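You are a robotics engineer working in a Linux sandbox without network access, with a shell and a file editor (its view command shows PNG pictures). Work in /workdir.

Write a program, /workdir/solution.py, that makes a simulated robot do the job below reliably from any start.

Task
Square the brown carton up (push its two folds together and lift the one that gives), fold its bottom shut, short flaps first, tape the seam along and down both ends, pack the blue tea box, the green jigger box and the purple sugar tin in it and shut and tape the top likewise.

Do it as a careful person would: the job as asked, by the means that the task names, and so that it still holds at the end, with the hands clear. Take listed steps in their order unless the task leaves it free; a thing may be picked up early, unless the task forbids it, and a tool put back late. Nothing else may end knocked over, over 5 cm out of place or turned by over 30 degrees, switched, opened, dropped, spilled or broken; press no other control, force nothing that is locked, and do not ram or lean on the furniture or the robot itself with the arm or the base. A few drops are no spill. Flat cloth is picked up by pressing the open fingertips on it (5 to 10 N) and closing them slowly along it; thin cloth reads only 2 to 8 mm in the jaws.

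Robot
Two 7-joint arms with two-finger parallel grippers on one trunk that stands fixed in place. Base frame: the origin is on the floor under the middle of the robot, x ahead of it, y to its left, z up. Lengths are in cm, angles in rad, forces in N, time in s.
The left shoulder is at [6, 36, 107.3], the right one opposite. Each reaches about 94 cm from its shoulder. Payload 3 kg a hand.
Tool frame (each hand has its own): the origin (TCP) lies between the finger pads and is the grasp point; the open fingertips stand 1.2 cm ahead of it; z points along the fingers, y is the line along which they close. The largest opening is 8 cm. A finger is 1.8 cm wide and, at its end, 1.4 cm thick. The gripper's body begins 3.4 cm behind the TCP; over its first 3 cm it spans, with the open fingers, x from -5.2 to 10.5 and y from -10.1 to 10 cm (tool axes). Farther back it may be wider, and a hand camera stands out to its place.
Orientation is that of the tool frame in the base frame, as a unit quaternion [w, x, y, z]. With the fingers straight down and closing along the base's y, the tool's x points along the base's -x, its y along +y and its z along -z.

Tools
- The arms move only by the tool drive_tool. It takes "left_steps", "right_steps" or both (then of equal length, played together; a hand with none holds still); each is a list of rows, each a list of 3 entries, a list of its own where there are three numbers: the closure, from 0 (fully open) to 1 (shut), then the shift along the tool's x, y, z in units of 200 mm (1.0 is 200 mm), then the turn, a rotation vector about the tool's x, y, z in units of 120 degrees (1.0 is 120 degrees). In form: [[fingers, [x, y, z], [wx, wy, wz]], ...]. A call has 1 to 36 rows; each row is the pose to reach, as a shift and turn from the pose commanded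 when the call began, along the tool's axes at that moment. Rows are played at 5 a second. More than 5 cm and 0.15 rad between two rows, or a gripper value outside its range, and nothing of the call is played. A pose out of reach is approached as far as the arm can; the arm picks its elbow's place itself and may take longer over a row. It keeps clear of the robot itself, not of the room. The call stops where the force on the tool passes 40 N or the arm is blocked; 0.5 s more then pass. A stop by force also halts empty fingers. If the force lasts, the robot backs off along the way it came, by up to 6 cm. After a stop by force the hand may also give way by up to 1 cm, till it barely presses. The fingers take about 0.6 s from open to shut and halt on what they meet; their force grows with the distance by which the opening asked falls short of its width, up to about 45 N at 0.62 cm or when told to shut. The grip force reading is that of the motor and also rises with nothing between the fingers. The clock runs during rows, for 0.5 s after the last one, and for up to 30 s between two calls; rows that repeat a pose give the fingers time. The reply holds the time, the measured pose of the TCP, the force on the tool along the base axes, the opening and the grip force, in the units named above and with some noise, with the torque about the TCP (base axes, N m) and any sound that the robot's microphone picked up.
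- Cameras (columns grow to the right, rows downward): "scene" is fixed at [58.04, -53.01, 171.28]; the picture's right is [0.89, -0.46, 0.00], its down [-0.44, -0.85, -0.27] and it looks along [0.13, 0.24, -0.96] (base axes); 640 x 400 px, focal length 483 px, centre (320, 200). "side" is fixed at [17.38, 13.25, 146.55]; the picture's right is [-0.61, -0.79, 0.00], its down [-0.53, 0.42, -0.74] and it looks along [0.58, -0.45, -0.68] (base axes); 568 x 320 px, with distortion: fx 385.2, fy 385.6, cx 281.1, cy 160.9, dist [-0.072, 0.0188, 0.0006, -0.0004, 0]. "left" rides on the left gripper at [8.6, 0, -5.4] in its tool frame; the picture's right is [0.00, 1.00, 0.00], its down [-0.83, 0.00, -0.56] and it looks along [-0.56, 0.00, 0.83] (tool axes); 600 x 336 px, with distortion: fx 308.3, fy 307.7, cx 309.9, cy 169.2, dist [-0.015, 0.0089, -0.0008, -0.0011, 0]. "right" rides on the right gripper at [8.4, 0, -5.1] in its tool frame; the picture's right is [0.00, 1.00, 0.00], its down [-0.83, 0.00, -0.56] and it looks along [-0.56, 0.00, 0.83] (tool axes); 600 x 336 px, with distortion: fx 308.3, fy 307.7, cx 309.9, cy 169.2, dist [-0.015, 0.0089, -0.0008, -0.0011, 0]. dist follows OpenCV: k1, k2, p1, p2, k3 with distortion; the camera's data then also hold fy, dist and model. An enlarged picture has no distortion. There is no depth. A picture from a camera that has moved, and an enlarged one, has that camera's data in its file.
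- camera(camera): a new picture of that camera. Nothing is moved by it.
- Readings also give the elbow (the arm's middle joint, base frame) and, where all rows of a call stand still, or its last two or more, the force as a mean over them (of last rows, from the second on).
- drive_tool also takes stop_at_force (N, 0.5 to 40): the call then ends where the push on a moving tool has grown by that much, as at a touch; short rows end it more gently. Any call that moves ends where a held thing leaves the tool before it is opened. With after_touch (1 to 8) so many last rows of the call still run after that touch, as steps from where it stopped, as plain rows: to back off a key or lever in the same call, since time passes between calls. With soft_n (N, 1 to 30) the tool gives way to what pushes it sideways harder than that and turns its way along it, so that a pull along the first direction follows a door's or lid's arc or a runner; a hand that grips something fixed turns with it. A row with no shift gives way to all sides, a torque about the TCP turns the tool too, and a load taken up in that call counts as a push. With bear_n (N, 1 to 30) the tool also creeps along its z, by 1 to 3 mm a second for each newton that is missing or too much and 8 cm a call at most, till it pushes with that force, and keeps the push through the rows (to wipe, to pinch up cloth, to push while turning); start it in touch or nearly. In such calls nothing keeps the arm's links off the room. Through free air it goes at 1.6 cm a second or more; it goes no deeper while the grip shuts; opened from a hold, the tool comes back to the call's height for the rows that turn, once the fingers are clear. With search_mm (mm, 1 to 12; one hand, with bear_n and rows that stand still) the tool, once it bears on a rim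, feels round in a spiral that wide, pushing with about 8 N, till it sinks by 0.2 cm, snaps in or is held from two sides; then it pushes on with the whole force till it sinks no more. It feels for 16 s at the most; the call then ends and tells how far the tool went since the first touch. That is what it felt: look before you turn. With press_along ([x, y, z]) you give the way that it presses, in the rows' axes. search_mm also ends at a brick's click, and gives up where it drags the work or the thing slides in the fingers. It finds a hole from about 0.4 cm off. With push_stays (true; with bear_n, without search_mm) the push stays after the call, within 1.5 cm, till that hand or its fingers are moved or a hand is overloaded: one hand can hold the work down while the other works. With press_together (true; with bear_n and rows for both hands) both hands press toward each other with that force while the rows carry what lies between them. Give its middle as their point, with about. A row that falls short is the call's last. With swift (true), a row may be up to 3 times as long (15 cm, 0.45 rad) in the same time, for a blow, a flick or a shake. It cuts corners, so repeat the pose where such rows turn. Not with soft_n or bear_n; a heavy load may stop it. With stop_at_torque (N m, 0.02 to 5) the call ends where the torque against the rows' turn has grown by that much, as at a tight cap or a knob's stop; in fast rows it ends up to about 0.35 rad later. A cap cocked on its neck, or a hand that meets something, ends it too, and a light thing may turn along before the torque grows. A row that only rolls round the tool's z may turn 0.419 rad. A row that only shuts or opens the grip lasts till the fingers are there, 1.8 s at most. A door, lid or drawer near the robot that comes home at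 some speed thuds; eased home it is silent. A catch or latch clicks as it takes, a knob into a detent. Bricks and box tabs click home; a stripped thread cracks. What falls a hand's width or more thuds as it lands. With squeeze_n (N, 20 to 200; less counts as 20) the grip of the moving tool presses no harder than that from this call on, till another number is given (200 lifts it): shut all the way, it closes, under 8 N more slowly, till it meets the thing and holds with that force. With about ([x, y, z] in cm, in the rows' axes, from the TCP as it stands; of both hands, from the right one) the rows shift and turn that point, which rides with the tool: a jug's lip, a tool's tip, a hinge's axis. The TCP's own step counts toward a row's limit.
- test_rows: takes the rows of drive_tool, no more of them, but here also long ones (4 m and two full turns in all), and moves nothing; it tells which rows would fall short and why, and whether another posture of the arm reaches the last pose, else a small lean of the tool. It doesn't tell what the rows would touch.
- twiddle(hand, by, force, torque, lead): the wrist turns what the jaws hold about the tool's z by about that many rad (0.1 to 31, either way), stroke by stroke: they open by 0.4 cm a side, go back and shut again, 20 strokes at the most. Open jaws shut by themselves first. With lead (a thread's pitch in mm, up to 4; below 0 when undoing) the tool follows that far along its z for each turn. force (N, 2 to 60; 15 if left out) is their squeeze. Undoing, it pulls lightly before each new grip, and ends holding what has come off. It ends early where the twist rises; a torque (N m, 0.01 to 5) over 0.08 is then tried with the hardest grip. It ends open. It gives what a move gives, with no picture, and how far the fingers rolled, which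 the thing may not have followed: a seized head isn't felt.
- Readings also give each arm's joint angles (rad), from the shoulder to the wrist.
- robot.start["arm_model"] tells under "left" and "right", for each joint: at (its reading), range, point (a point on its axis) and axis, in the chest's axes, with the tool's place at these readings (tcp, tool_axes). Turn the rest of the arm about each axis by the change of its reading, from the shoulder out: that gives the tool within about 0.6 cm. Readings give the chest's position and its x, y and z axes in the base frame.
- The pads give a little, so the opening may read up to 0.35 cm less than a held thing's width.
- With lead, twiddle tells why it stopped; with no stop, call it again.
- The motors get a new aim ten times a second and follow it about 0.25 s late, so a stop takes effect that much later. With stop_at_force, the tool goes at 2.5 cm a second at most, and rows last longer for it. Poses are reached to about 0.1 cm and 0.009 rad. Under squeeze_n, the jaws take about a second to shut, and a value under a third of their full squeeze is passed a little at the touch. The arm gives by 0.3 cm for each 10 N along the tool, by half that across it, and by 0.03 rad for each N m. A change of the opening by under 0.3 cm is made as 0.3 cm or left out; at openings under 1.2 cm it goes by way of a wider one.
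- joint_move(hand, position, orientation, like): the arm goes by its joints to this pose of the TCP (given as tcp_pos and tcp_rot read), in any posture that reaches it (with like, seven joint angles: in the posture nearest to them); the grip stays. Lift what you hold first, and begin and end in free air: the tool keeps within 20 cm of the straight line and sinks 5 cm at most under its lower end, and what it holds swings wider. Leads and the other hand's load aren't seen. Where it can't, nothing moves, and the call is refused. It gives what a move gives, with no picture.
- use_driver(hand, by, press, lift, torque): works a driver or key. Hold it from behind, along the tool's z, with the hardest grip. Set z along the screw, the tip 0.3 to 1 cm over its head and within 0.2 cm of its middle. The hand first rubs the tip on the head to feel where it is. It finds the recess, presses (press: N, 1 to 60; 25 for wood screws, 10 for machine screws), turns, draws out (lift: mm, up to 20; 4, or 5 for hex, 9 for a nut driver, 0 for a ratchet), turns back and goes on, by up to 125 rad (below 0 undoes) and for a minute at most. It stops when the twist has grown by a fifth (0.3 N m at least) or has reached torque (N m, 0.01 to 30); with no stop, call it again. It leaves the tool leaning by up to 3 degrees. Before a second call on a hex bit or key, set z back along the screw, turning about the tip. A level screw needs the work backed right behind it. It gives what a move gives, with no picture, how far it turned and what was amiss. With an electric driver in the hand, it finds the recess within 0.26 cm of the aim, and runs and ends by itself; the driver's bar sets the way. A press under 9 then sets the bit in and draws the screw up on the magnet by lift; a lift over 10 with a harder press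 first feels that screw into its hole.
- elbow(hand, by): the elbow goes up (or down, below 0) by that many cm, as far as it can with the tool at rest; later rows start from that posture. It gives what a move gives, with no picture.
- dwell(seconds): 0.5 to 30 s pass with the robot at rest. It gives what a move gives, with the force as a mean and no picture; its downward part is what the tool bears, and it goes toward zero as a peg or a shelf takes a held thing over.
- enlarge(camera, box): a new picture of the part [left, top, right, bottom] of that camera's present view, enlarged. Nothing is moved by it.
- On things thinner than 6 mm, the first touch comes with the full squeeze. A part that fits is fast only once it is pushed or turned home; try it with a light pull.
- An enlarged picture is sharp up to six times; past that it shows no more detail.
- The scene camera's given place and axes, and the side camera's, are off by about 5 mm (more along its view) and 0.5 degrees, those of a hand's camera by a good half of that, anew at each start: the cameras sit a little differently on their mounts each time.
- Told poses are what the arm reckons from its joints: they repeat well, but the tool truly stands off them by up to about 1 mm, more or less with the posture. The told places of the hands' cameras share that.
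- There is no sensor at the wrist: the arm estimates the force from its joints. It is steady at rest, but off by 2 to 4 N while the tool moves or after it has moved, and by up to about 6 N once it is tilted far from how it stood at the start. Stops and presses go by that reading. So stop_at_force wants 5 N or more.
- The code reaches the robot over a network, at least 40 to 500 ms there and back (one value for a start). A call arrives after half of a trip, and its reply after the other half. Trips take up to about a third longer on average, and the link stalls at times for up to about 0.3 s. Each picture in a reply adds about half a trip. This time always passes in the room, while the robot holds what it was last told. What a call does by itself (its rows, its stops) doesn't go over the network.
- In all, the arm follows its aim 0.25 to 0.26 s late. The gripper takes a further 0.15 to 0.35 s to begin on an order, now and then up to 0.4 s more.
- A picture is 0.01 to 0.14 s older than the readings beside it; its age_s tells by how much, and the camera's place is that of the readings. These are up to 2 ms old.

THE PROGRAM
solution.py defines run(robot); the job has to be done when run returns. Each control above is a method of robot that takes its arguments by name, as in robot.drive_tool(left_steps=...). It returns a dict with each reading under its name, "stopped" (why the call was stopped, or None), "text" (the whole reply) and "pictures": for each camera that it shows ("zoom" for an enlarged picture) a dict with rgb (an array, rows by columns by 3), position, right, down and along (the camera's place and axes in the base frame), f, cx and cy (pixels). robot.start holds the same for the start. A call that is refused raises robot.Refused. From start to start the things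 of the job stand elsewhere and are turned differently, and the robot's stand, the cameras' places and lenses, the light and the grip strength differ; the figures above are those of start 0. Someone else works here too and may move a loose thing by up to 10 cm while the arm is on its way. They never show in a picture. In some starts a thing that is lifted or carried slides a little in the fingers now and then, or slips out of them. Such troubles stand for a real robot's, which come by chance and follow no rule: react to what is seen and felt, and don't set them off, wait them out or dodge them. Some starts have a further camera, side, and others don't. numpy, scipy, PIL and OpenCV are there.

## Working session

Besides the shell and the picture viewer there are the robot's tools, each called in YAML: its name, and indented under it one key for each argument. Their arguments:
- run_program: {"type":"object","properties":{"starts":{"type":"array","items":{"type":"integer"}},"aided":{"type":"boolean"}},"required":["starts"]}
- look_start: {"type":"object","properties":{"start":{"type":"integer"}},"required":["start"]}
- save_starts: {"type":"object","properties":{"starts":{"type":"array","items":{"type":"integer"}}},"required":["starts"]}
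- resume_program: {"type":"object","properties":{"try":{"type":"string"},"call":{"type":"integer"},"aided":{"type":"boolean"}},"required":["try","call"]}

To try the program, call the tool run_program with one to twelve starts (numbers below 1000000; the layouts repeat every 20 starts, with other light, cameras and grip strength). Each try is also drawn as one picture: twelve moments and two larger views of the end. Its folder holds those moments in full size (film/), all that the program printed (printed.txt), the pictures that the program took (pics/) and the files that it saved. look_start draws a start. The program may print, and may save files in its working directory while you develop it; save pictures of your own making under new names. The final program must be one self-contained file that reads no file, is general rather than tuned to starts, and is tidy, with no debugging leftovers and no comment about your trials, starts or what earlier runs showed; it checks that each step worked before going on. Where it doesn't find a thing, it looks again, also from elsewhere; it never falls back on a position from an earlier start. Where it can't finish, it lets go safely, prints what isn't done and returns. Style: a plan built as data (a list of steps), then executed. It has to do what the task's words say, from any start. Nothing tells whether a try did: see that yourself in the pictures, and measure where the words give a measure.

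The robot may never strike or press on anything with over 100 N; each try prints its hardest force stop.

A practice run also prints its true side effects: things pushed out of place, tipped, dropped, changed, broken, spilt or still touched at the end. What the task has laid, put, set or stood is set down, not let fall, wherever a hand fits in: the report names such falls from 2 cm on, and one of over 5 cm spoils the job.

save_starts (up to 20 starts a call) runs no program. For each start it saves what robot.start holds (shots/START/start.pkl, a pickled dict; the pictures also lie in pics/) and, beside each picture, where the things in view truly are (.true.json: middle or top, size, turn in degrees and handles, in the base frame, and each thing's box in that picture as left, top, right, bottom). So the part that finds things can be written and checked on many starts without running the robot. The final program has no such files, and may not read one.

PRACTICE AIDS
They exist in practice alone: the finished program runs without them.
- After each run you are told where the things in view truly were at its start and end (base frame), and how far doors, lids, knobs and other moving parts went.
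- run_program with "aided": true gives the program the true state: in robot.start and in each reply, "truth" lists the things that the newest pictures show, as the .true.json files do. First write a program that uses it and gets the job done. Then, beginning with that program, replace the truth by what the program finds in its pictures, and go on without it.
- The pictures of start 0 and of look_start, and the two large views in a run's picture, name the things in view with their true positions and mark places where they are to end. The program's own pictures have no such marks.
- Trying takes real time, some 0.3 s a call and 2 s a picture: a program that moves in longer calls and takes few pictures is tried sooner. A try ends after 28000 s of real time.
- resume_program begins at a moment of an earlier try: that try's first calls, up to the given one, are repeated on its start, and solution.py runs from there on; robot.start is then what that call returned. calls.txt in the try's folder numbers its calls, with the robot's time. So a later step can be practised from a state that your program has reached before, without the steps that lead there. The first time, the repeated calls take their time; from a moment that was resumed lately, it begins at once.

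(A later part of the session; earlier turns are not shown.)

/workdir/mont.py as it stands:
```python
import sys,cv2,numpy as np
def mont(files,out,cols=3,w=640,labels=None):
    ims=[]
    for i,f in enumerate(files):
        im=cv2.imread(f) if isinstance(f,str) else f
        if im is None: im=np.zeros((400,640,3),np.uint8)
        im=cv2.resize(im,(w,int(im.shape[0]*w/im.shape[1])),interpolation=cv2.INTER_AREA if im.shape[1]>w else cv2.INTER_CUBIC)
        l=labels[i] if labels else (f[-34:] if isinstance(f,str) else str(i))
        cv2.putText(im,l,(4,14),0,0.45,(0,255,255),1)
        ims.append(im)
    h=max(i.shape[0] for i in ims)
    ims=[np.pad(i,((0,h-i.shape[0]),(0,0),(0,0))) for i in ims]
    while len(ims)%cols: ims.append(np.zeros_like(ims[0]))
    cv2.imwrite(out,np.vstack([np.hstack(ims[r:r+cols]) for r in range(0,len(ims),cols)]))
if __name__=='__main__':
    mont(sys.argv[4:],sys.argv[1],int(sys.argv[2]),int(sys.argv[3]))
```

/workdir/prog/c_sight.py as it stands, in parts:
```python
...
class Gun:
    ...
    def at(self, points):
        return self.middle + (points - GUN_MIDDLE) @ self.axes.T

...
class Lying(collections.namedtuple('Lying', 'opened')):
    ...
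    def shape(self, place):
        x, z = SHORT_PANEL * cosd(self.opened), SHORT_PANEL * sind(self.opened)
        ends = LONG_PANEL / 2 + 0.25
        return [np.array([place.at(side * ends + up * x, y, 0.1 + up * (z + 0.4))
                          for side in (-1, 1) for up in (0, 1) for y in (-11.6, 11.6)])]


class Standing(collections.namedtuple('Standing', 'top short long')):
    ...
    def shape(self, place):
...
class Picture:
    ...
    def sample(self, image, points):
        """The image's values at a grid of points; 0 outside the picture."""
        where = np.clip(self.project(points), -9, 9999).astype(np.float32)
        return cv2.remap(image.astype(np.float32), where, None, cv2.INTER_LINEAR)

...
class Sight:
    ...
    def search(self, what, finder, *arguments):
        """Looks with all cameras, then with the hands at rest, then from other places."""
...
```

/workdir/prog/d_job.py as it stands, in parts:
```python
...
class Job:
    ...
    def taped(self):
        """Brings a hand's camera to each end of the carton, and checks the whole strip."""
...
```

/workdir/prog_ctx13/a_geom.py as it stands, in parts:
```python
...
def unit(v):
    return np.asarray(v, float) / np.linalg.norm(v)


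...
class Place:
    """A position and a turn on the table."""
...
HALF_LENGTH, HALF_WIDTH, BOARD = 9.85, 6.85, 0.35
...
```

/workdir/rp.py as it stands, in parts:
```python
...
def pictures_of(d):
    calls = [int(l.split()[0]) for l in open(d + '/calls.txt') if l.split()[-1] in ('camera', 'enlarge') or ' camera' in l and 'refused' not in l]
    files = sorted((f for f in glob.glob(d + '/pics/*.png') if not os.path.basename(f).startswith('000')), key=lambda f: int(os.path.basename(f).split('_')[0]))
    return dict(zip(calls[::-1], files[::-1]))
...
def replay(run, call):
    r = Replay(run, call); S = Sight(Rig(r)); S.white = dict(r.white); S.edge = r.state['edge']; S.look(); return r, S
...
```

```bash
cd /workdir && cat prog/z_dev.py; cat build; cat lg2.py; cat rp.py; cat tr.py; cat tt.py; ls runs 2>/dev/null | tail -20; ls
```

```text
class Counted:
    def __init__(self, robot, n):
        self.robot, self.n, self.start, self.Refused, self.truth = robot, n, robot.start, robot.Refused, {}
    def __getattr__(self, name):
        def call(**kw):
            self.n += 1
            r = getattr(self.robot, name)(**kw)
            if name == 'camera':
                if kw['camera'] == 'scene': self.truth = {}
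                self.truth.update({t['name']: t for t in r.get('truth') or []})
            if name in ('drive_tool', 'joint_move'):
                with open('log.txt', 'a') as f:
                    import sys, json
                    fr, where = sys._getframe(1), []
                    while fr: where.append(fr.f_code.co_name); fr = fr.f_back
                    f.write(json.dumps({'n': self.n, 'where': [w for w in where[::-1] if w not in ('run', '<module>', 'play', 'attempt', 'traced', 'go', 'both') and w[0] != '_' and w != 'run_path'], 'hands': [h for h in HANDS if h + '_steps' in kw or kw.get('hand') == h], 'heard': r.get('heard'), 'stopped': r['stopped'], 'clock': r.get('clock'),
                                        **{k: v for k, v in r.items() if k.startswith(HANDS)}}) + '\n')
            return r
        return call


def view_pose(target, az, el, dist):
    R = upright(az + 180, el - 56)
    return target - (heading(az) * cosd(el) - Z * sind(el)) * dist - R @ vec(8.5, 0, -5.2), R


def inspect(job):
    rig, c = job.rig, job.carton
    rig.rest()
    for h, t, az, el, d in (('left', c.at(-9.85, 0, job.top - 4), c.yaw - 15, 33, 25), ('right', c.at(9.85, 0, job.top - 4), c.yaw + 125, 48, 25)):
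        try:
            p, R = view_pose(t, az, el, d)
            rig.travel({h: rig.above(h, p, R, job.top + 12)}, 0); rig.go(h, p, R)
            rig.robot.enlarge(camera=h, box=[160, 60, 460, 280])
            rig.rest()
        except Trouble as e: print('inspect', e)
    print('carton', *np.round(c.c[:2], 2), round(c.yaw, 1))


def drops(job, robot, count):
    rig = job.rig; rng = np.random.default_rng(int(abs(job.carton.c[0]) * 1000))
    for i in range(count):
        try:
            job.find_gun(); job.move_carton('taping'); job.take_gun(); way = job.gun_way(job.gun); kind = rng.choice(['down', 'far1', 'far2', 'far2', 'back']); k = rng.uniform(0, 1)
            mix = lambda a, b, k: (a[0] + (b[0] - a[0]) * k, a[1] @ spin(rotvec_of(a[1].T @ b[1]) * k))
            f1 = job.roller(14, -4.3, 5, -13)
            a, b = {'down': (way[-1], way[-3]), 'far1': (way[-1], f1), 'far2': (f1, job.roller(13.5, -4.3, 5)), 'back': (job.roller(-4, -3, 5, -19), way[-1])}[kind]
            if kind[:3] == 'far':
                R = rot(job.carton.ey, -12) @ upright(job.carton.yaw + 180); rig.rise(['left'], job.top + 10); job.hold_down(-7, 0, R)
            if kind in ('back', 'far2'): rig.play({'right': [a]})
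            rig.play({'right': [mix(a, b, max(0, k - .15)), (*mix(a, b, k), 0.3), (*mix(a, b, min(1, k + .15)), 0.3)]}, step=2.5)
            note('DROP', kind, round(k, 2), 'call', robot.n); job.let_go()
        except Trouble as e: note('  drop trouble', repr(e)); job.let_go()
        def traced(job):
            try: job.put_gun_back()
            except Exception as e:
                import traceback; note('  TROUBLE', robot.n, repr(e), [f.name for f in traceback.extract_tb(e.__traceback__)][1:]); raise
        if not attempt(job, 'recover', traced): print('drop', i, 'not recovered'); return
    print('all drops recovered')


def note(*a):
    with open('sight.txt', 'a') as f: print(*a, file=f)


def spy(robot, name):
    plain = getattr(Sight, name)
    def finder(self, pictures, *a):
        import time
        DEBUG.clear(); t0 = time.process_time(); p = plain(self, pictures, *a); T = robot.truth; t = None
        near = a[-1] if a and isinstance(a[-1], Place) else None
        if name == 'carton' and a[0] == FLAT: return p
        key = a[0] if name == 'item' else 'teal tape gun' if name == 'gun' else 'brown carton'
        found, lie = p, ''
        if name == 'gun':
            near = a[-1] and a[-1].place
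            if p: p, lie = p.place, p.side
        if name in ('item', 'gun', 'flat', 'carton') and key in T:
            t = Place(*T[key]['centre'][:2], T[key]['yaw'])
            if name == 'carton' and isinstance(a[0], Standing): t = t.shifted(0, 6.67 if T[key]['centre'][2] > 83 else -6.67)
        err = lambda q: '%+.1f %+.1f %+.0f' % (*(q.c - t.c)[:2], wrap(q.yaw - t.yaw, 180))
        dbg = ' '.join('%.2f' % v for d in DEBUG for x in d[1:] for v in np.ravel(x))
        flaps = ' '.join('%s=%.0f' % (''.join(w[0] for w in n[13:].split()), v['now']) for n, v in sorted(T.items()) if 'now' in v) if name == 'carton' else ''
        if name == 'taped': dbg += ' at %.2f %.2f %.1f %.2f' % (*a[0].c[:2], a[0].yaw, a[1])
        note('  #%d' % robot.n, name, a[0][:5] if name in ('item', 'inside') else lie, p if name in ('item', 'gun', 'flat', 'carton', 'table_edge') else '', '[%s]' % dbg,
             ('err ' + err(p)) if t and p else ('true %s' % t) if t else '', ('reck ' + err(near)) if t and near else '', flaps, '%.1fs' % (time.process_time() - t0))
        return found
    setattr(Sight, name, finder)


def run(robot):
    import json, traceback
    robot = Counted(robot, STATE['call'] if STATE else 0)
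    for name in ('item', 'gun', 'flat', 'carton', 'prefers', 'inside', 'taped', 'table_edge'): spy(robot, name)
    seat0 = Sight.handle_depth
    def seat(s): v = seat0(s); note('  #%d seat' % robot.n, np.round(v, 2)); return v
    Sight.handle_depth = seat
    job = Job(robot)
    P = lambda p: p and [*p.c[:2], p.yaw]
    Q = lambda p: p and Place(*p)
    if STATE:
        job.items = {n: Q(p) for n, p in STATE['items'].items()}
        job.carton, job.gun, job.gun_home = Q(STATE['carton']), STATE['gun'] and Gun(Q(STATE['gun'])), STATE['home'] and Gun(Q(STATE['home']))
        job.gun_tilt = STATE.get('tilt', 0)
        job.form = eval(STATE['form'])
        if STATE['aim']: job.rig.closure = STATE['closure']; job.rig.aim = {h: (np.array(p), np.array(R)) for h, (p, R) in STATE['aim'].items()}
        job.bench = Bench(STATE['edge']); job.sight.edge = STATE['edge']
        job.sight.white = {k: v and np.array(v) for k, v in STATE['white'].items()}
    for k, (words, action, *args) in enumerate(PLAN):
        if k < FIRST: continue
        with open('states.txt', 'a') as f:
            f.write(json.dumps({'step': k, 'call': robot.n, 'items': {n: P(p) for n, p in job.items.items()}, 'carton': P(job.carton), 'gun': P(job.gun and job.gun.place), 'home': P(job.gun_home and job.gun_home.place), 'form': repr(job.form), 'tilt': job.gun_tilt, 'edge': job.sight.edge,
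                                'white': {c: v if v is None else np.array(v, float).tolist() for c, v in job.sight.white.items()}, 'closure': job.rig.closure, 'aim': {h: [p.tolist(), R.tolist()] for h, (p, R) in job.rig.aim.items()}}) + '\n')
        if k > LAST: break
        note('%d %s (call %d, t=%.0f)' % (k, words, robot.n, job.rig.reply.get('clock', 0)))
        def traced(job, *args):
            try: action(job, *args)
            except Exception as e:
                tb = [f.name for f in traceback.extract_tb(e.__traceback__)][1:]
                print('step', k, 'call', robot.n, tb[-4:]); note('  TROUBLE', robot.n, repr(e), tb)
                if not RETRY: raise SystemError(repr(e))
                raise
        try:
            if not attempt(job, words, traced, *args): print('GAVE UP at', k); break
        except Exception as e:
            print('FAILED', k, traceback.format_exc()[-500:] if RETRY else e); break
    else:
        print('ALL DONE t=%.0f' % job.rig.reply['clock'])
    if DROPS: drops(job, robot, DROPS)
    if job.carton: print('carton', *np.round(job.carton.c[:2], 2), round(job.carton.yaw, 1))
#!/usr/bin/env python3
"""build [final] [last=N] [from=RUN:STEP] [inspect] [noretry]"""
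import sys, json, glob, re
a = sys.argv[1:]; opt = dict(x.split('=') for x in a if '=' in x)
R = lambda n: open('/workdir/prog/%s.py' % n).read()
s = R('a_geom') + R('b_rig') + R('c_sight') + R('d_job') + R('e_run')
if 'final' in a:
    s = re.sub(r'\n *DEBUG\.append.*', '', s).replace('\n\nDEBUG = []\n', '')
else:
    state, first = None, 0
    if 'from' in opt:
        run, first = opt['from'].split(':'); first = int(first)
        d = glob.glob('/workdir/runs/%s*' % run)[0]
        state = [j for j in map(json.loads, open(d + '/states.txt')) if j['step'] == first][0]
        if 'call' in opt: state.update(call=int(opt['call']), aim=None, home=[j for j in map(json.loads, open(d + '/states.txt'))][-1]['home'] or eval(opt.get('home', 'None')))
        print('resume', d, 'call', state['call'])
    s += '\nINSPECT, RETRY, DROPS = %r, %r, %d' % ('inspect' in a, 'noretry' not in a, int(opt.get('drops', 0)))
    s += '\nSTATE = %r\nFIRST, LAST = %d, %d\n' % (state, first, int(opt.get('last', 99))) + R('z_dev')
open('/workdir/solution.py', 'w').write(s)
"""lg2.py RUN[:k,k..] ... : near wall, top and far wall at each taped() look"""
from rp import *
ims=[];L=[]
for a in sys.argv[1:]:
  pre,*ks=a.split(':')
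  for d in sorted(glob.glob('runs/%s*'%pre)):
    looks=[l for l in open(d+'/sight.txt') if ' taped ' in l and ' at ' in l]
    PP=pictures_of(d)
    for i,l in enumerate(looks):
        if ks and str(i) not in ks[0].split(','): continue
        call=int(l.split()[0][1:]); x,y,yaw,top=map(float,re.search(r' at (\S+) (\S+) (\S+) ([\d.]+)',l).groups()); c=Place(x,y,yaw)
        pics={}
        for n in range(call,call-12,-1):
            if n in PP:
                cam=PP[n].split('_')[-1][:-4]
                pics.setdefault(cam,dict(json.load(open(PP[n][:-4]+'.json')),rgb=cv2.imread(PP[n])[...,::-1].copy()))
        row=[]
        for cam,pts,g in (('left',[[c.at(-HALF_LENGTH,-u,top-v) for u in np.arange(-7,7,.125)] for v in np.arange(-1,11,.125)],2.0),
                          ('left',[[c.at(u,-v,top) for u in np.arange(-11,11,.125)] for v in np.arange(-6,6,.125)],1.1),
                          ('right',[[c.at(HALF_LENGTH,u,top-v) for u in np.arange(-7,7,.125)] for v in np.arange(-1,11,.125)],1.5)):
            P=Picture(pics[cam],[],np.zeros(2)); im=np.exp(P.sample(P.logs,np.array(pts)))-6
            row.append(np.clip(im[...,::-1]*g,0,255).astype(np.uint8))
        im=np.ascontiguousarray(np.hstack(row)); cv2.putText(im,'%s #%d %s'%(d[5:].replace('start',''),call,'B' if top>12 else 'T'),(116,10),0,.4,(255,255,255)); ims.append(im)
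while len(ims)%3: ims.append(np.zeros_like(ims[0]))
cv2.imwrite('v/m.png',np.vstack([np.hstack([np.pad(i,((2,2),(4,4),(0,0))) for i in ims[k:k+3]]) for k in range(0,len(ims),3)]))
"""replay a look: rp.py RUN CALL  (form, place from sight.txt/states.txt)"""
import sys, glob, json, os, re, pickle, copy
from st import *
def pictures_of(d):
    calls = [int(l.split()[0]) for l in open(d + '/calls.txt') if l.split()[-1] in ('camera', 'enlarge') or ' camera' in l and 'refused' not in l]
    files = sorted((f for f in glob.glob(d + '/pics/*.png') if not os.path.basename(f).startswith('000')), key=lambda f: int(os.path.basename(f).split('_')[0]))
    return dict(zip(calls[::-1], files[::-1]))
class Replay:
    class Refused(Exception): pass
    def __init__(s, run, call):
        s.d = d = glob.glob('/workdir/runs/%s*' % run)[0]; k = int(d.split('start')[-1])
        s.start = dict(pickle.load(open('/workdir/shots/%d/start.pkl' % (k % 20), 'rb')))
        for j in map(json.loads, open(d + '/log.txt')):
            if j['n'] <= call: s.start.update({a: b for a, b in j.items() if a.startswith(HANDS)})
        P = pictures_of(d); s.pics = {}
        for c in range(call, call - 4, -1):
            if c in P:
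                cam = P[c].split('_')[-1][:-4]
                if cam in s.pics: break
                s.pics[cam] = dict(json.load(open(P[c][:-4] + '.json')), rgb=cv2.imread(P[c])[..., ::-1].copy())
                if cam == 'scene': break
        S = [json.loads(l) for l in open(d + '/states.txt')]
        s.state = [j for j in S if j['call'] < call][-1]
        s.white = {c: v and np.array(v) for c, v in S[-1]['white'].items()}
    def camera(s, camera):
        if camera not in s.pics: raise s.Refused()
        return dict(s.start, pictures={camera: s.pics[camera]})
def replay(run, call):
    r = Replay(run, call); S = Sight(Rig(r)); S.white = dict(r.white); S.edge = r.state['edge']; S.look(); return r, S
def outline(im, P, solids, col):
    for s in solids:
        m = P.draw([s]).astype(np.uint8); cv2.drawContours(im, cv2.findContours(m, cv2.RETR_LIST, cv2.CHAIN_APPROX_NONE)[0], -1, col, 1)
def show(r, S, shapes, votes=None):
    ims = []; E = votes or S.board(S.pictures, Place(67,-9,0))
    for cam, P, v in zip([c for c in S.white], S.pictures, E.votes):
        im = r.pics[cam]['rgb'][..., ::-1].astype(np.float32) * .75
        im[..., 1] += 90 * np.maximum(v, 0); im[..., 2] += 90 * np.maximum(-v, 0); im[..., 0] += 70 * ~P.free
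        im = np.ascontiguousarray(np.clip(im, 0, 255).astype(np.uint8))
        for sh, col in zip(shapes, ((0, 255, 255), (255, 0, 255))): outline(im, P, sh, col)
        ims.append(im)
    return ims
def truth_at(d, call):
    for l in open(d + '/sight.txt'):
        if l.startswith('  #%d carton' % call):
            p = [float(v) for v in re.search(r'\(([-\d.]+), ([-\d.]+), ([-\d.]+) deg', l).groups()]
            e = re.search(r'err (\S+) (\S+) (\S+)', l); k = re.search(r'reck (\S+) (\S+) (\S+)', l)
            t = np.array(p) - ([float(v) for v in e.groups()] if e else 0)
            return Place(*t), Place(*(t + ([float(v) for v in k.groups()] if k else 0))), Place(*p)
if __name__ == '__main__':
    ims = []
    for a in sys.argv[1:]:
        run, call, *form = a.split(':'); r, S = replay(run, int(call)); form = eval(form[0] if form else r.state['form'])
        t, near, got = truth_at(r.d, int(call)); E = S.board(S.pictures)
        print(a, t, got, [int(v[P.draw(form.shape(t))].sum()) for P, v in zip(E.pictures, E.votes)], [int(v[P.draw(form.shape(got))].sum()) for P, v in zip(E.pictures, E.votes)])
        ims += show(r, S, [form.shape(t), form.shape(got)])
    mont(ims, 'v/m.png', 4, 480, [''] * len(ims))
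"""tr.py RUNDIR...: roller pose, force, torque of each call in lay_tape"""
import sys, glob, json, numpy as np
from scipy.spatial.transform import Rotation
for pre in sys.argv[1:]:
  for d in sorted(glob.glob('runs/%s*'%pre)):
    f0=None
    for j in map(json.loads,open(d+'/log.txt')):
        if 'lay_tape' not in j['where']: f0=None; continue
        if 'right' not in j['hands']: continue
        w,x,y,z=j['right_tcp_rot']; R=Rotation.from_quat([x,y,z,w]).as_matrix(); p=np.array(j['right_tcp_pos'])
        ey=R[:,2]*[1,1,0]; ey/=np.linalg.norm(ey); ex=np.cross(ey,[0,0,1])
        f,t=np.array(j['right_force']),np.array(j['right_torque'])
        if f0 is None: f0,t0=f,t; print(d[5:],'grip',j['right_gripper_force']); o=p-18.35*R[:,0]-3.15*R[:,1]
        r=p-18.35*R[:,0]-3.15*R[:,1]-o
        s=(j['heard'] or '').replace('rip','r').replace('snap','S').replace(', ','')
        print(' ',j['n'],j['where'][-1][:5].ljust(5),'x %5.1f z %4.1f lean %2.0f'%(r@ex+13.5,r[2]-4.6,np.degrees(np.arcsin(-R[:,0]@ex))),'F %4.1f %4.1f %4.1f'%((f-f0)@ex,(f-f0)@ey,(f-f0)[2]),'T %5.2f %5.2f %5.2f'%((t-t0)@ex,(t-t0)@ey,(t-t0)[2]),'w%.2f g%.0f'%(j['right_width'],j['right_gripper_force']),s)
"""tape check replay: tt.py RUN:CALL ..."""
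from rp import *
ims=[];L=[]
for a in sys.argv[1:]:
    run,call=a.split(':'); r,S=replay(run,int(call))
    St=[json.loads(l) for l in open(r.d+'/states.txt')]
    top=BOTTOM_UP if r.state['step']<10 else TOP_UP
    last=None
    for l in open(r.d+'/sight.txt'):
        m=re.match(r'  #(\d+) carton +\(([-\d.]+), ([-\d.]+), ([-\d.]+) deg',l)
        if m and int(m.group(1))<=int(call): last=Place(*map(float,m.groups()[1:]))
    for cam,P in zip(S.white,S.pictures):
        pts=np.array([[last.at(x,y,top) for x in np.arange(-11,11,.1)] for y in np.arange(8,-8,-.1)])
        rgb=r.pics[cam]['rgb']; d=r.pics[cam]
        if d.get('dist') is not None:
            rgb=cv2.undistort(rgb,np.array([[P.focal[0],0,P.centre[0]],[0,P.focal[1],P.centre[1]],[0,0,1]]),np.asarray(d['dist'],float))
        im=np.dstack([P.sample(rgb[...,c],pts) for c in (2,1,0)]).astype(np.uint8)
        fr=P.sample(P.free,pts)>0.5; im[~fr]=(im[~fr]*np.array([.5,.5,1])).astype(np.uint8)
        ims.append(im); L.append(a[-12:]+cam)
    while len(ims)%4: ims.append(np.zeros_like(ims[0])); L.append('')
n=len(ims)//4
cv2.imwrite('v/m.png',np.vstack([np.hstack([cv2.putText(ims[4*i+j].copy(),L[4*i+j],(2,12),0,.4,(255,255,255)) for j in range(4)]) for i in range(n)]))
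082_start100
082_start102
082_start103
082_start105
082_start107
082_start111
082_start113
082_start115
082_start117
082_start119
085_start65
086_start65
087_start60
087_start65
087_start66
087_start71
087_start75
087_start77
087_start78
087_start79
build
cf.py
dd.py
dry.py
ds.pkl
ds.py
dt.py
ends.py
ex
exp.py
gam.py
gl.py
hd.py
hd2.py
ik1.py
lay.py
legs.py
lg.py
lg2.py
log.py
mc.py
mk
mont.py
pic.py
pics
prog
prog_ctx10
prog_ctx11
prog_ctx12
prog_ctx13
prog_ctx5
prog_ctx8
prog_ctx9
rp.py
runs
shots
solution.py
src
st.py
st1.py
start0
sub.py
t1.py
t2.py
tc.py
tools.py
tp.py
tq.py
tr.py
tt.py
v
wb.py
```

```bash
cd /workdir && for d in runs/087*; do echo $d; grep -E "taped|TROUBLE" $d/sight.txt | cut -c1-150; done; cat pic.py
```

```text
runs/087_start60
  TROUBLE 35 Trouble('a move was stopped: stopped in row 11 (left hand): the held thing left the tool; the commanded pose is now the measured one') ['
  TROUBLE 102 Trouble('a move was stopped: stopped in row 2 (left hand): the held thing left the tool; the commanded pose is now the measured one') ['
  TROUBLE 368 Trouble('a move was stopped: stopped in row 13 (right hand): the held thing left the tool; the commanded pose is now the measured one') 
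  #381 taped   [0.00 0.06 at 66.51 -9.01 -20.3 16.88]    0.0s
  TROUBLE 468 Trouble('the tape gun lies out of reach') ['tape_seam', 'find_gun', 'pull_gun', 'close_in_on_gun', 'close_in', 'approach', 'on_roll', 'n
  #478 taped   [0.00 0.17 at 66.56 -9.00 -20.5 16.88]    0.0s
  TROUBLE 488 Trouble('the tape gun lies out of reach') ['tape_seam', 'find_gun', 'pull_gun', 'close_in_on_gun', 'close_in', 'approach', 'on_roll', 'n
  #498 taped   [0.00 0.10 at 66.58 -8.96 -20.4 16.88]    0.0s
  TROUBLE 508 Trouble('the tape gun lies out of reach') ['tape_seam', 'find_gun', 'pull_gun', 'close_in_on_gun', 'close_in', 'approach', 'on_roll', 'n
  #518 taped   [0.00 0.10 at 66.59 -8.93 -20.4 16.88]    0.0s
  TROUBLE 528 Trouble('the tape gun lies out of reach') ['tape_seam', 'find_gun', 'pull_gun', 'close_in_on_gun', 'close_in', 'approach', 'on_roll', 'n
  #538 taped   [0.00 0.14 at 66.58 -8.95 -20.4 16.88]    0.0s
  TROUBLE 548 Trouble('the tape gun lies out of reach') ['tape_seam', 'find_gun', 'pull_gun', 'close_in_on_gun', 'close_in', 'approach', 'on_roll', 'n
  #558 taped   [0.00 0.14 at 66.61 -8.94 -20.5 16.88]    0.0s
  TROUBLE 568 Trouble('the tape gun lies out of reach') ['tape_seam', 'find_gun', 'pull_gun', 'close_in_on_gun', 'close_in', 'approach', 'on_roll', 'n
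  #578 taped   [0.00 0.12 at 66.64 -8.94 -20.7 16.88]    0.0s
  TROUBLE 588 Trouble('the tape gun lies out of reach') ['tape_seam', 'find_gun', 'pull_gun', 'close_in_on_gun', 'close_in', 'approach', 'on_roll', 'n
runs/087_start65
  #320 taped   [0.00 0.44 at 66.87 -8.95 -19.9 16.88]    0.0s
  TROUBLE 320 Trouble('the tape has a gap') ['tape_seam', 'need']
  #330 taped   [0.00 0.34 at 66.95 -8.94 -19.9 16.88]    0.0s
  #429 taped   [0.07 0.38 at 67.12 -8.93 -19.4 16.88]    0.0s
  TROUBLE 429 Trouble('the tape has a gap') ['tape_seam', 'need']
  #440 taped   [0.00 0.39 0.72 0.77 0.07 0.19 at 67.20 -8.90 -19.4 16.88]    0.0s
  #764 taped   [0.00 0.36 at 66.70 -8.92 -17.8 10.50]    0.0s
  TROUBLE 764 Trouble('the tape has a gap') ['tape_seam', 'need']
  #775 taped   [0.00 0.32 at 66.76 -8.91 -18.0 10.50]    0.0s
  #875 taped   [0.00 0.42 at 66.89 -8.84 -17.9 10.50]    0.0s
  TROUBLE 875 Trouble('the tape has a gap') ['tape_seam', 'need']
  #887 taped   [0.00 0.38 at 66.93 -8.86 -18.1 10.50]    0.0s
  #989 taped   [0.00 0.39 at 67.04 -8.87 -17.6 10.50]    0.0s
  TROUBLE 989 Trouble('the tape has a gap') ['tape_seam', 'need']
  #1001 taped   [0.00 0.44 at 67.11 -8.88 -17.6 10.50]    0.0s
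  #1107 taped   [0.00 0.51 at 67.25 -8.93 -17.0 10.50]    0.0s
  TROUBLE 1107 Trouble('the tape has a gap') ['tape_seam', 'need']
  #1119 taped   [0.00 0.60 at 67.33 -8.95 -17.1 10.50]    0.0s
  #1220 taped   [0.00 0.50 at 67.50 -9.02 -17.5 10.50]    0.0s
  TROUBLE 1220 Trouble('the tape has a gap') ['tape_seam', 'need']
  #1231 taped   [0.00 0.61 0.44 0.54 0.31 0.41 at 67.58 -9.04 -17.5 10.50]    0.0s
runs/087_start66
  #295 taped   [0.00 0.07 at 66.49 -9.31 -21.2 16.88]    0.0s
  TROUBLE 295 Trouble('the tape has a gap') ['tape_seam', 'need']
  #305 taped   [0.00 0.02 at 66.52 -9.29 -21.0 16.88]    0.0s
  #401 taped   [0.00 0.03 at 66.81 -9.37 -20.1 16.88]    0.0s
  TROUBLE 401 Trouble('the tape has a gap') ['tape_seam', 'need']
  #411 taped   [0.00 0.04 at 66.83 -9.38 -20.1 16.88]    0.0s
  TROUBLE 458 Trouble('the tape did not take on the carton') ['tape_seam', 'tape_far_end', 'need']
  #475 taped   [0.00 0.35 at 61.44 -6.93 -23.7 16.88]    0.0s
  #648 taped   [0.00 0.02 at 66.45 -9.11 -20.9 16.88]    0.0s
  TROUBLE 648 Trouble('the tape has a gap') ['tape_seam', 'need']
  #658 taped   [0.00 0.02 at 66.43 -9.13 -21.1 16.88]    0.0s
  #753 taped   [0.00 0.03 at 66.52 -9.23 -20.8 16.88]    0.0s
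  TROUBLE 753 Trouble('the tape has a gap') ['tape_seam', 'need']
  #763 taped   [0.00 0.03 at 66.53 -9.20 -20.8 16.88]    0.0s
  #862 taped   [0.00 0.04 at 66.70 -9.15 -19.5 16.88]    0.0s
  TROUBLE 862 Trouble('the tape has a gap') ['tape_seam', 'need']
  #873 taped   [0.00 0.06 at 66.69 -9.17 -19.7 16.88]    0.0s
  #971 taped   [0.00 0.04 at 66.90 -9.18 -18.8 16.88]    0.0s
  TROUBLE 971 Trouble('the tape has a gap') ['tape_seam', 'need']
  #982 taped   [0.00 0.03 at 66.91 -9.16 -18.9 16.88]    0.0s
  #1081 taped   [0.00 0.07 at 67.16 -9.21 -17.8 16.88]    0.0s
  TROUBLE 1081 Trouble('the tape has a gap') ['tape_seam', 'need']
runs/087_start71
  TROUBLE 18 Trouble('a move was stopped: stopped in row 12 (left hand): the held thing left the tool; the commanded pose is now the measured one') ['
  #357 taped   [0.00 0.13 at 66.41 -8.82 -20.8 16.88]    0.0s
  TROUBLE 357 Trouble('the tape has a gap') ['tape_seam', 'need']
  #367 taped   [0.00 0.09 at 66.43 -8.78 -20.9 16.88]    0.0s
  #464 taped   [0.00 0.09 at 66.56 -8.78 -20.2 16.88]    0.0s
  TROUBLE 464 Trouble('the tape has a gap') ['tape_seam', 'need']
  #474 taped   [0.00 0.10 at 66.57 -8.74 -20.4 16.88]    0.0s
  #575 taped   [0.00 0.08 at 66.68 -8.75 -19.9 16.88]    0.0s
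  TROUBLE 575 Trouble('the tape has a gap') ['tape_seam', 'need']
  #586 taped   [0.00 0.08 at 66.72 -8.72 -19.9 16.88]    0.0s
  TROUBLE 635 Trouble('the tape did not take on the carton') ['tape_seam', 'tape_far_end', 'need']
  #658 taped   [0.00 0.11 at 66.90 -8.80 -18.7 16.88]    0.0s
  #758 taped   [0.00 0.11 at 67.02 -8.78 -18.1 16.88]    0.0s
  TROUBLE 758 Trouble('the tape has a gap') ['tape_seam', 'need']
  #769 taped   [0.00 0.11 at 67.03 -8.75 -18.4 16.88]    0.0s
  #871 taped   [0.00 0.11 at 67.21 -8.75 -17.8 16.88]    0.0s
  TROUBLE 871 Trouble('the tape has a gap') ['tape_seam', 'need']
  #882 taped   [0.00 0.12 at 67.22 -8.71 -18.0 16.88]    0.0s
  TROUBLE 971 Trouble('a move was stopped: stopped in row 13 (right hand): the held thing left the tool; the commanded pose is now the measured one') 
  #985 taped   [0.00 0.14 at 67.50 -8.76 -16.2 16.88]    0.0s
  #1090 taped   [0.00 0.09 at 67.81 -8.76 -14.8 16.88]    0.0s
  TROUBLE 1090 Trouble('the tape has a gap') ['tape_seam', 'need']
runs/087_start75
  TROUBLE 34 Trouble('a move was stopped: stopped in row 2 (left hand): the held thing left the tool; the commanded pose is now the measured one') ['m
  TROUBLE 65 Trouble('the fingers met something on the way down to the green jigger box') ['make_room', 'move_item', 'take', 'descend', 'need']
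  #345 taped   [0.09 0.44 0.80 0.82 0.04 0.29 at 71.83 -6.03 -18.8 16.88]    0.0s
  #705 taped   [0.03 0.34 0.78 0.78 0.36 0.42 at 71.58 -6.02 -20.4 10.50]    0.0s
runs/087_start77
  TROUBLE 233 Trouble('the tape did not take on the carton') ['tape_seam', 'tape_far_end', 'need']
  #339 taped   [0.08 0.46 0.84 0.85 0.06 0.22 at 66.48 -9.11 -19.7 16.88]    0.0s
  #667 taped   [0.09 0.50 0.60 0.68 0.34 0.40 at 66.33 -9.26 -20.2 10.50]    0.0s
runs/087_start78
  TROUBLE 21 Trouble('a move was stopped: stopped in row 1 (left hand): the held thing left the tool; the commanded pose is now the measured one') ['m
  TROUBLE 35 Trouble('a move was stopped: stopped in row 23 (left hand): the held thing left the tool; the commanded pose is now the measured one') ['
  #333 taped   [0.40 0.90 0.74 0.76 0.20 0.26 at 66.39 -9.59 -20.8 16.88]    0.0s
  TROUBLE 493 Trouble('a move was stopped: stopped in row 20 (left hand): the held thing left the tool; the commanded pose is now the measured one') [
  TROUBLE 545 Trouble('the purple sugar tin is not to be seen') ['pack', 'search', 'need']
  TROUBLE 593 Trouble('the purple sugar tin is not to be seen') ['pack', 'search', 'need']
  TROUBLE 641 Trouble('the purple sugar tin is not to be seen') ['pack', 'search', 'need']
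  TROUBLE 689 Trouble('the purple sugar tin is not to be seen') ['pack', 'search', 'need']
  TROUBLE 737 Trouble('the purple sugar tin is not to be seen') ['pack', 'search', 'need']
  TROUBLE 785 Trouble('the purple sugar tin is not to be seen') ['pack', 'search', 'need']
  TROUBLE 833 Trouble('the purple sugar tin is not to be seen') ['pack', 'search', 'need']
runs/087_start79
  TROUBLE 18 Trouble('a move was stopped: stopped in row 8 (left hand): the held thing left the tool; the commanded pose is now the measured one') ['m
  TROUBLE 83 Trouble('a move was stopped: stopped in row 15 (left hand): the held thing left the tool; the commanded pose is now the measured one') ['
  TROUBLE 132 Trouble('a move was stopped: stopped in row 8 (left hand): the held thing left the tool; the commanded pose is now the measured one') ['
  #392 taped   [0.00 0.41 at 67.09 -8.76 -19.7 16.88]    0.0s
  TROUBLE 392 Trouble('the tape has a gap') ['tape_seam', 'need']
  #402 taped   [0.00 0.44 at 67.19 -8.72 -19.5 16.88]    0.0s
  #501 taped   [0.00 0.41 at 67.51 -8.64 -18.7 16.88]    0.0s
  TROUBLE 501 Trouble('the tape has a gap') ['tape_seam', 'need']
  #512 taped   [0.00 0.43 at 67.58 -8.61 -18.2 16.88]    0.0s
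  #611 taped   [0.28 0.65 0.74 0.76 0.18 0.24 at 68.56 -8.25 -12.9 16.88]    0.0s
  #945 taped   [0.00 0.36 at 66.41 -9.48 -20.7 10.50]    0.0s
  TROUBLE 945 Trouble('the tape has a gap') ['tape_seam', 'need']
  #956 taped   [0.00 0.40 at 66.48 -9.44 -20.5 10.50]    0.0s
  #1055 taped   [0.00 0.38 at 66.70 -9.37 -20.0 10.50]    0.0s
  TROUBLE 1055 Trouble('the tape has a gap') ['tape_seam', 'need']
  #1067 taped   [0.00 0.39 at 66.78 -9.36 -19.8 10.50]    0.0s
  #1166 taped   [0.00 0.38 at 66.97 -9.35 -19.2 10.50]    0.0s
  TROUBLE 1166 Trouble('the tape has a gap') ['tape_seam', 'need']
  #1178 taped   [0.00 0.39 at 67.04 -9.35 -19.0 10.50]    0.0s
  #1279 taped   [0.00 0.43 at 67.22 -9.35 -18.6 10.50]    0.0s
  TROUBLE 1279 Trouble('the tape has a gap') ['tape_seam', 'need']
  #1291 taped   [0.00 0.42 at 67.28 -9.37 -18.4 10.50]    0.0s
  #1390 taped   [0.00 0.45 at 67.44 -9.44 -18.3 10.50]    0.0s
  TROUBLE 1390 Trouble('the tape has a gap') ['tape_seam', 'need']
  #1402 taped   [0.00 0.43 at 67.51 -9.47 -18.1 10.50]    0.0s
  #1502 taped   [0.00 0.45 at 67.74 -9.49 -17.7 10.50]    0.0s
  TROUBLE 1502 Trouble('the tape has a gap') ['tape_seam', 'need']
  #1514 taped   [0.00 0.43 at 67.84 -9.48 -17.4 10.50]    0.0s
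  #1616 taped   [0.00 0.47 at 68.06 -9.49 -16.7 10.50]    0.0s
  TROUBLE 1616 Trouble('the tape has a gap') ['tape_seam', 'need']
  #1628 taped   [0.00 0.51 at 68.13 -9.49 -16.4 10.50]    0.0s
  #1729 taped   [0.00 0.50 at 68.30 -9.51 -15.8 10.50]    0.0s
  TROUBLE 1729 Trouble('the tape has a gap') ['tape_seam', 'need']
"""pic.py [cols=3] [w=600] RUN:CALL:cam ... : the picture of that camera taken last before or at that call"""
import sys, glob, os
from mont import mont
def find(spec):
    run, call, cam = spec.split(':'); d = glob.glob('/workdir/runs/%s*' % run)[0]
    calls = [int(l.split()[0]) for l in open(d + '/calls.txt') if l.split()[-1] in ('camera', 'enlarge') or ' camera' in l and 'refused' not in l]
    files = sorted(f for f in glob.glob(d + '/pics/*.png') if not os.path.basename(f).startswith('000'))
    files.sort(key=lambda f: int(os.path.basename(f).split('_')[0]))
    pairs = list(zip(calls[::-1], files[::-1]))
    return next(f for c, f in pairs if c <= int(call) and cam in f)
if __name__ == '__main__':
    opt = dict(a.split('=') for a in sys.argv[1:] if '=' in a); specs = [a for a in sys.argv[1:] if '=' not in a]
    mont([find(s) if ':' in s else s for s in specs], 'v/m.png', int(opt.get('cols', 3)), int(opt.get('w', 600)), [s[-22:] for s in specs])
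```

```bash
cd /workdir && grep -B3 -m1 " taped " runs/087_start66/sight.txt | cut -c1-120; sed -n 283,298p runs/087_start66/calls.txt | cut -c1-80; python3 tt.py 087_start66:288 087_start66:295 087_start71:350 087_start71:357 087_start65:313 087_start79:938 087_start60:374
```

```text
  #235 seat -0.47
  #279 seat -0.44
  #289 carton  (66.49, -9.31, -21.2 deg) [0.93 0.96] err -0.2 -0.2 -3 reck -0.2 -0.2 -4 fbf=90 lbf=90 lw=87 0.2s
  #295 taped   [0.00 0.07 at 66.49 -9.31 -21.2 16.88]    0.0s
283 498.9 s drive_tool
284 500.9 s drive_tool
285 505.0 s drive_tool
286 505.3 s camera
287 505.7 s camera
288 506.0 s camera
289 506.4 s camera
290 512.3 s drive_tool
291 512.5 s camera
292 512.9 s camera
293 513.3 s camera
294 513.7 s camera
295 519.5 s drive_tool
296 519.8 s camera
297 520.2 s camera
298 520.5 s camera
```

View /workdir/v/m.png

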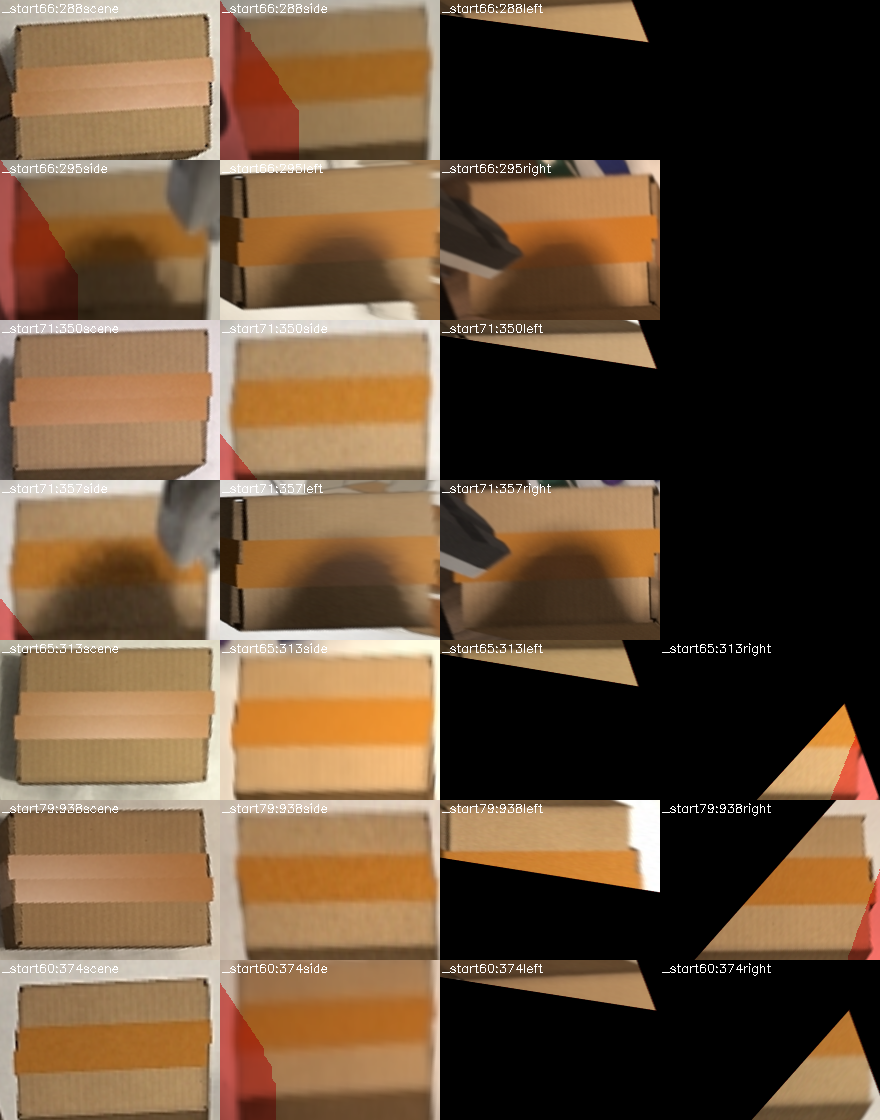

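```bash
cd /workdir && cat st.py | head -30; cat > tk.py <<'EOF'
"""tape check statistics over all taped() looks of runs"""
from rp import *
import collections
def looks(pre):
    for d in sorted(glob.glob('runs/%s*'%pre)):
        lines=open(d+'/sight.txt').read().split('\n'); last=None
        for l in lines:
            if re.match(r'  #\d+ carton',l): last=int(l.split()[0][1:])
            if ' taped ' in l and ' at ' in l:
                call=int(l.split()[0][1:]); x,y,yaw,top=map(float,re.search(r' at (\S+) (\S+) (\S+) ([\d.]+)',l).groups())
                yield d,last,call,Place(x,y,yaw),top
def second(d,call):
    PP=pictures_of(d); return max(n for n in PP if n<=call)
def strip(P,points,mode):
    img=P.logs if mode==0 else (P.logs-P.logs.mean(axis=2,keepdims=True))
    colours, free = P.sample(img, points), P.sample(P.free, points) > 0.9
    contrasts = []
    for middle in range(16, points.shape[1] - 16):
        band, *sides = (np.median(colours[:, middle + a:middle + b], axis=1) for a, b in ((-6, 7), (-16, -12), (13, 17)))
        left, right = (band - side for side in sides)
        alike = np.maximum(np.sum(left * right, axis=1), 0) / (np.linalg.norm([left, right], axis=2).max(axis=0) + 1e-6)
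        contrasts.append(alike * free[:, middle - 16:middle + 17].all(axis=1))
    return np.max(contrasts, axis=0)
if __name__=='__main__':
  seen=collections.Counter()
  for pre in sys.argv[1:]:
    for d,first,call,c,top in looks(pre):
        seen[d,top]+=1
        if seen[d,top]>1: continue
        run=d[5:]
        pics=replay(run,first)[1].pictures+replay(run,second(d,call))[1].pictures
        faces=[(Z,[c.at(x,0,top) for x in np.arange(-7.5,7.6)])]
        for zs in ((1.5,2.2,2.9,3.6),(7.6,8.3,9.0)):
            faces+=[(s*c.ex,[c.at(s*HALF_LENGTH,0,top-z) for z in zs]) for s in (-1,1)]
        out=[]
        for mode in (0,1):
          for normal,line in faces:
            pts=np.array(line)[:,None]+np.outer(np.arange(-6,6.1,.25),c.ey); con=np.zeros(len(line))
            for P in pics:
                if unit(P.position-line[0])@normal>.25: con=np.maximum(con,strip(P,pts,mode))
            out.append('%.2f/%.2f'%(con.min(),np.sort(con)[1]))
          out.append('|')
        print(run[-7:],'%4.1f'%top,*out)
EOF
python3 tk.py 087
```

```text
"""offline tests of the perception"""
import sys, pickle, time, lay, types
G={}
for n in ('a_geom','b_rig','c_sight','d_job'): exec(compile(open('/workdir/prog/%s.py'%n).read(),n,'exec'),G)
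globals().update({k:v for k,v in G.items() if not k.startswith('__')})
from mont import mont
class Still:
    class Refused(Exception): pass
    def __init__(s,k): s.start=pickle.load(open('/workdir/shots/%d/start.pkl'%k,'rb'))
    def camera(s,camera):
        if camera not in s.start['pictures']: raise s.Refused()
        return dict(s.start,pictures={camera:s.start['pictures'][camera]})
COL={BLUE:(255,0,0),TIN:(200,0,200),GREEN:(0,200,0),TEAL:(255,255,0),BROWN:(0,90,160),ORANGE:(0,200,255)}
def paint(P,rgb):
    im=cv2.cvtColor(cv2.cvtColor(rgb,cv2.COLOR_RGB2GRAY),cv2.COLOR_GRAY2BGR)
    for n,c in COL.items(): im[P.colour(n)]=c
    im[~P.free]=(rgb[...,::-1][~P.free]*np.array([.6,.6,1])).astype(np.uint8)
    return im
if __name__=='__main__':
    ims=[];L=[]
    for a in sys.argv[1:]:
        k,cam=a.split(':'); r=Still(int(k)); rig=Rig(r); d=r.start['pictures'][cam]
        P=Picture(d,robot_shape(rig,cam),np.zeros(2)); ims.append(paint(P,d['rgb'])); L.append(a+str(np.round(P.white,2)))
    mont(ims,'v/m.png',4,480,L)
start60 16.9 0.69/0.70 0.79/0.79 0.20/0.26 0.00/0.01 0.00/0.00 | 0.53/0.54 0.63/0.64 0.05/0.05 0.00/0.01 0.01/0.01 |
start65 16.9 0.77/0.78 0.91/0.94 0.04/0.13 0.00/0.00 0.00/0.00 | 0.60/0.60 0.74/0.74 0.04/0.05 0.00/0.01 0.00/0.01 |
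start65 10.5 0.76/0.77 0.53/0.62 0.31/0.34 0.10/0.11 0.55/0.60 | 0.59/0.59 0.51/0.55 0.04/0.07 0.10/0.11 0.13/0.13 |
start66 16.9 0.16/0.20 0.86/0.87 0.12/0.19 0.07/0.07 0.00/0.00 | 0.36/0.43 0.69/0.69 0.04/0.05 0.01/0.01 0.01/0.01 |
start71 16.9 0.72/0.73 0.77/0.77 0.00/0.16 0.00/0.00 0.00/0.12 | 0.55/0.56 0.62/0.62 0.05/0.05 0.00/0.01 0.01/0.02 |
start75 16.9 0.76/0.78 0.81/0.81 0.04/0.26 0.07/0.08 0.00/0.00 | 0.58/0.59 0.66/0.66 0.04/0.06 0.01/0.01 0.01/0.01 |
start75 10.5 0.76/0.77 0.78/0.78 0.35/0.40 0.86/0.86 0.64/0.67 | 0.56/0.57 0.60/0.62 0.04/0.08 0.60/0.60 0.12/0.13 |
start77 16.9 0.76/0.77 0.84/0.84 0.07/0.20 0.00/0.01 0.00/0.00 | 0.60/0.60 0.68/0.68 0.05/0.05 0.01/0.01 0.00/0.00 |
start77 10.5 0.74/0.74 0.60/0.64 0.34/0.38 0.12/0.14 0.61/0.66 | 0.58/0.58 0.54/0.57 0.07/0.08 0.13/0.15 0.12/0.13 |
start78 16.9 0.68/0.68 0.74/0.75 0.20/0.24 0.00/0.02 0.00/0.00 | 0.43/0.46 0.61/0.61 0.05/0.05 0.00/0.01 0.00/0.00 |
start79 16.9 0.74/0.74 0.79/0.79 0.15/0.19 0.00/0.00 0.00/0.00 | 0.57/0.57 0.62/0.63 0.05/0.05 0.01/0.01 0.01/0.01 |
start79 10.5 0.76/0.77 0.59/0.65 0.36/0.43 0.13/0.14 0.66/0.73 | 0.58/0.59 0.53/0.56 0.05/0.06 0.13/0.15 0.10/0.11 |
```

```bash
cd /workdir && cat > tk2.py <<'EOF'
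from tk import *
seen=collections.Counter(); ims=[]
for d,first,call,c,top in looks(sys.argv[1]):
    seen[d,top]+=1
    if seen[d,top]>1: continue
    run=d[5:]; r,S=replay(run,second(d,call)); P=S.pictures[-1]
    line=[c.at(HALF_LENGTH,0,top-z) for z in np.arange(0.8,7.5,0.7)]
    pts=np.array(line)[:,None]+np.outer(np.arange(-6,6.1,.25),c.ey)
    print(run[-7:],'%4.1f'%top,np.round(strip(P,pts,0),2))
    if top>12: ims.append(r.pics['right']['rgb'][...,::-1])
mont(ims,'v/m.png',4,400,['']*len(ims))
EOF
python3 tk2.py 087
```

```text
start60 16.9 [0.08 0.2  0.26 0.32 0.27 0.3  0.29 0.34 0.29 0.03]
start65 16.9 [0.56 0.04 0.13 0.19 0.27 0.28 0.29 0.3  0.37 0.22]
start65 10.5 [0.31 0.31 0.34 0.4  0.42 0.44 0.46 0.48 0.48 0.5 ]
start66 16.9 [0.5  0.12 0.19 0.24 0.27 0.29 0.29 0.3  0.32 0.22]
start71 16.9 [0.59 0.   0.16 0.22 0.28 0.33 0.34 0.37 0.38 0.39]
start75 16.9 [0.27 0.04 0.26 0.31 0.36 0.38 0.4  0.41 0.43 0.39]
start75 10.5 [0.25 0.35 0.4  0.44 0.49 0.5  0.53 0.55 0.57 0.59]
start77 16.9 [0.57 0.07 0.2  0.24 0.28 0.28 0.28 0.29 0.32 0.21]
start77 10.5 [0.39 0.34 0.38 0.41 0.44 0.44 0.46 0.49 0.56 0.56]
start78 16.9 [0.09 0.2  0.24 0.28 0.3  0.3  0.3  0.34 0.19 0.  ]
start79 16.9 [0.06 0.15 0.19 0.22 0.23 0.26 0.3  0.3  0.22 0.  ]
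start79 10.5 [0.24 0.36 0.43 0.43 0.43 0.45 0.48 0.54 0.56 0.63]
```

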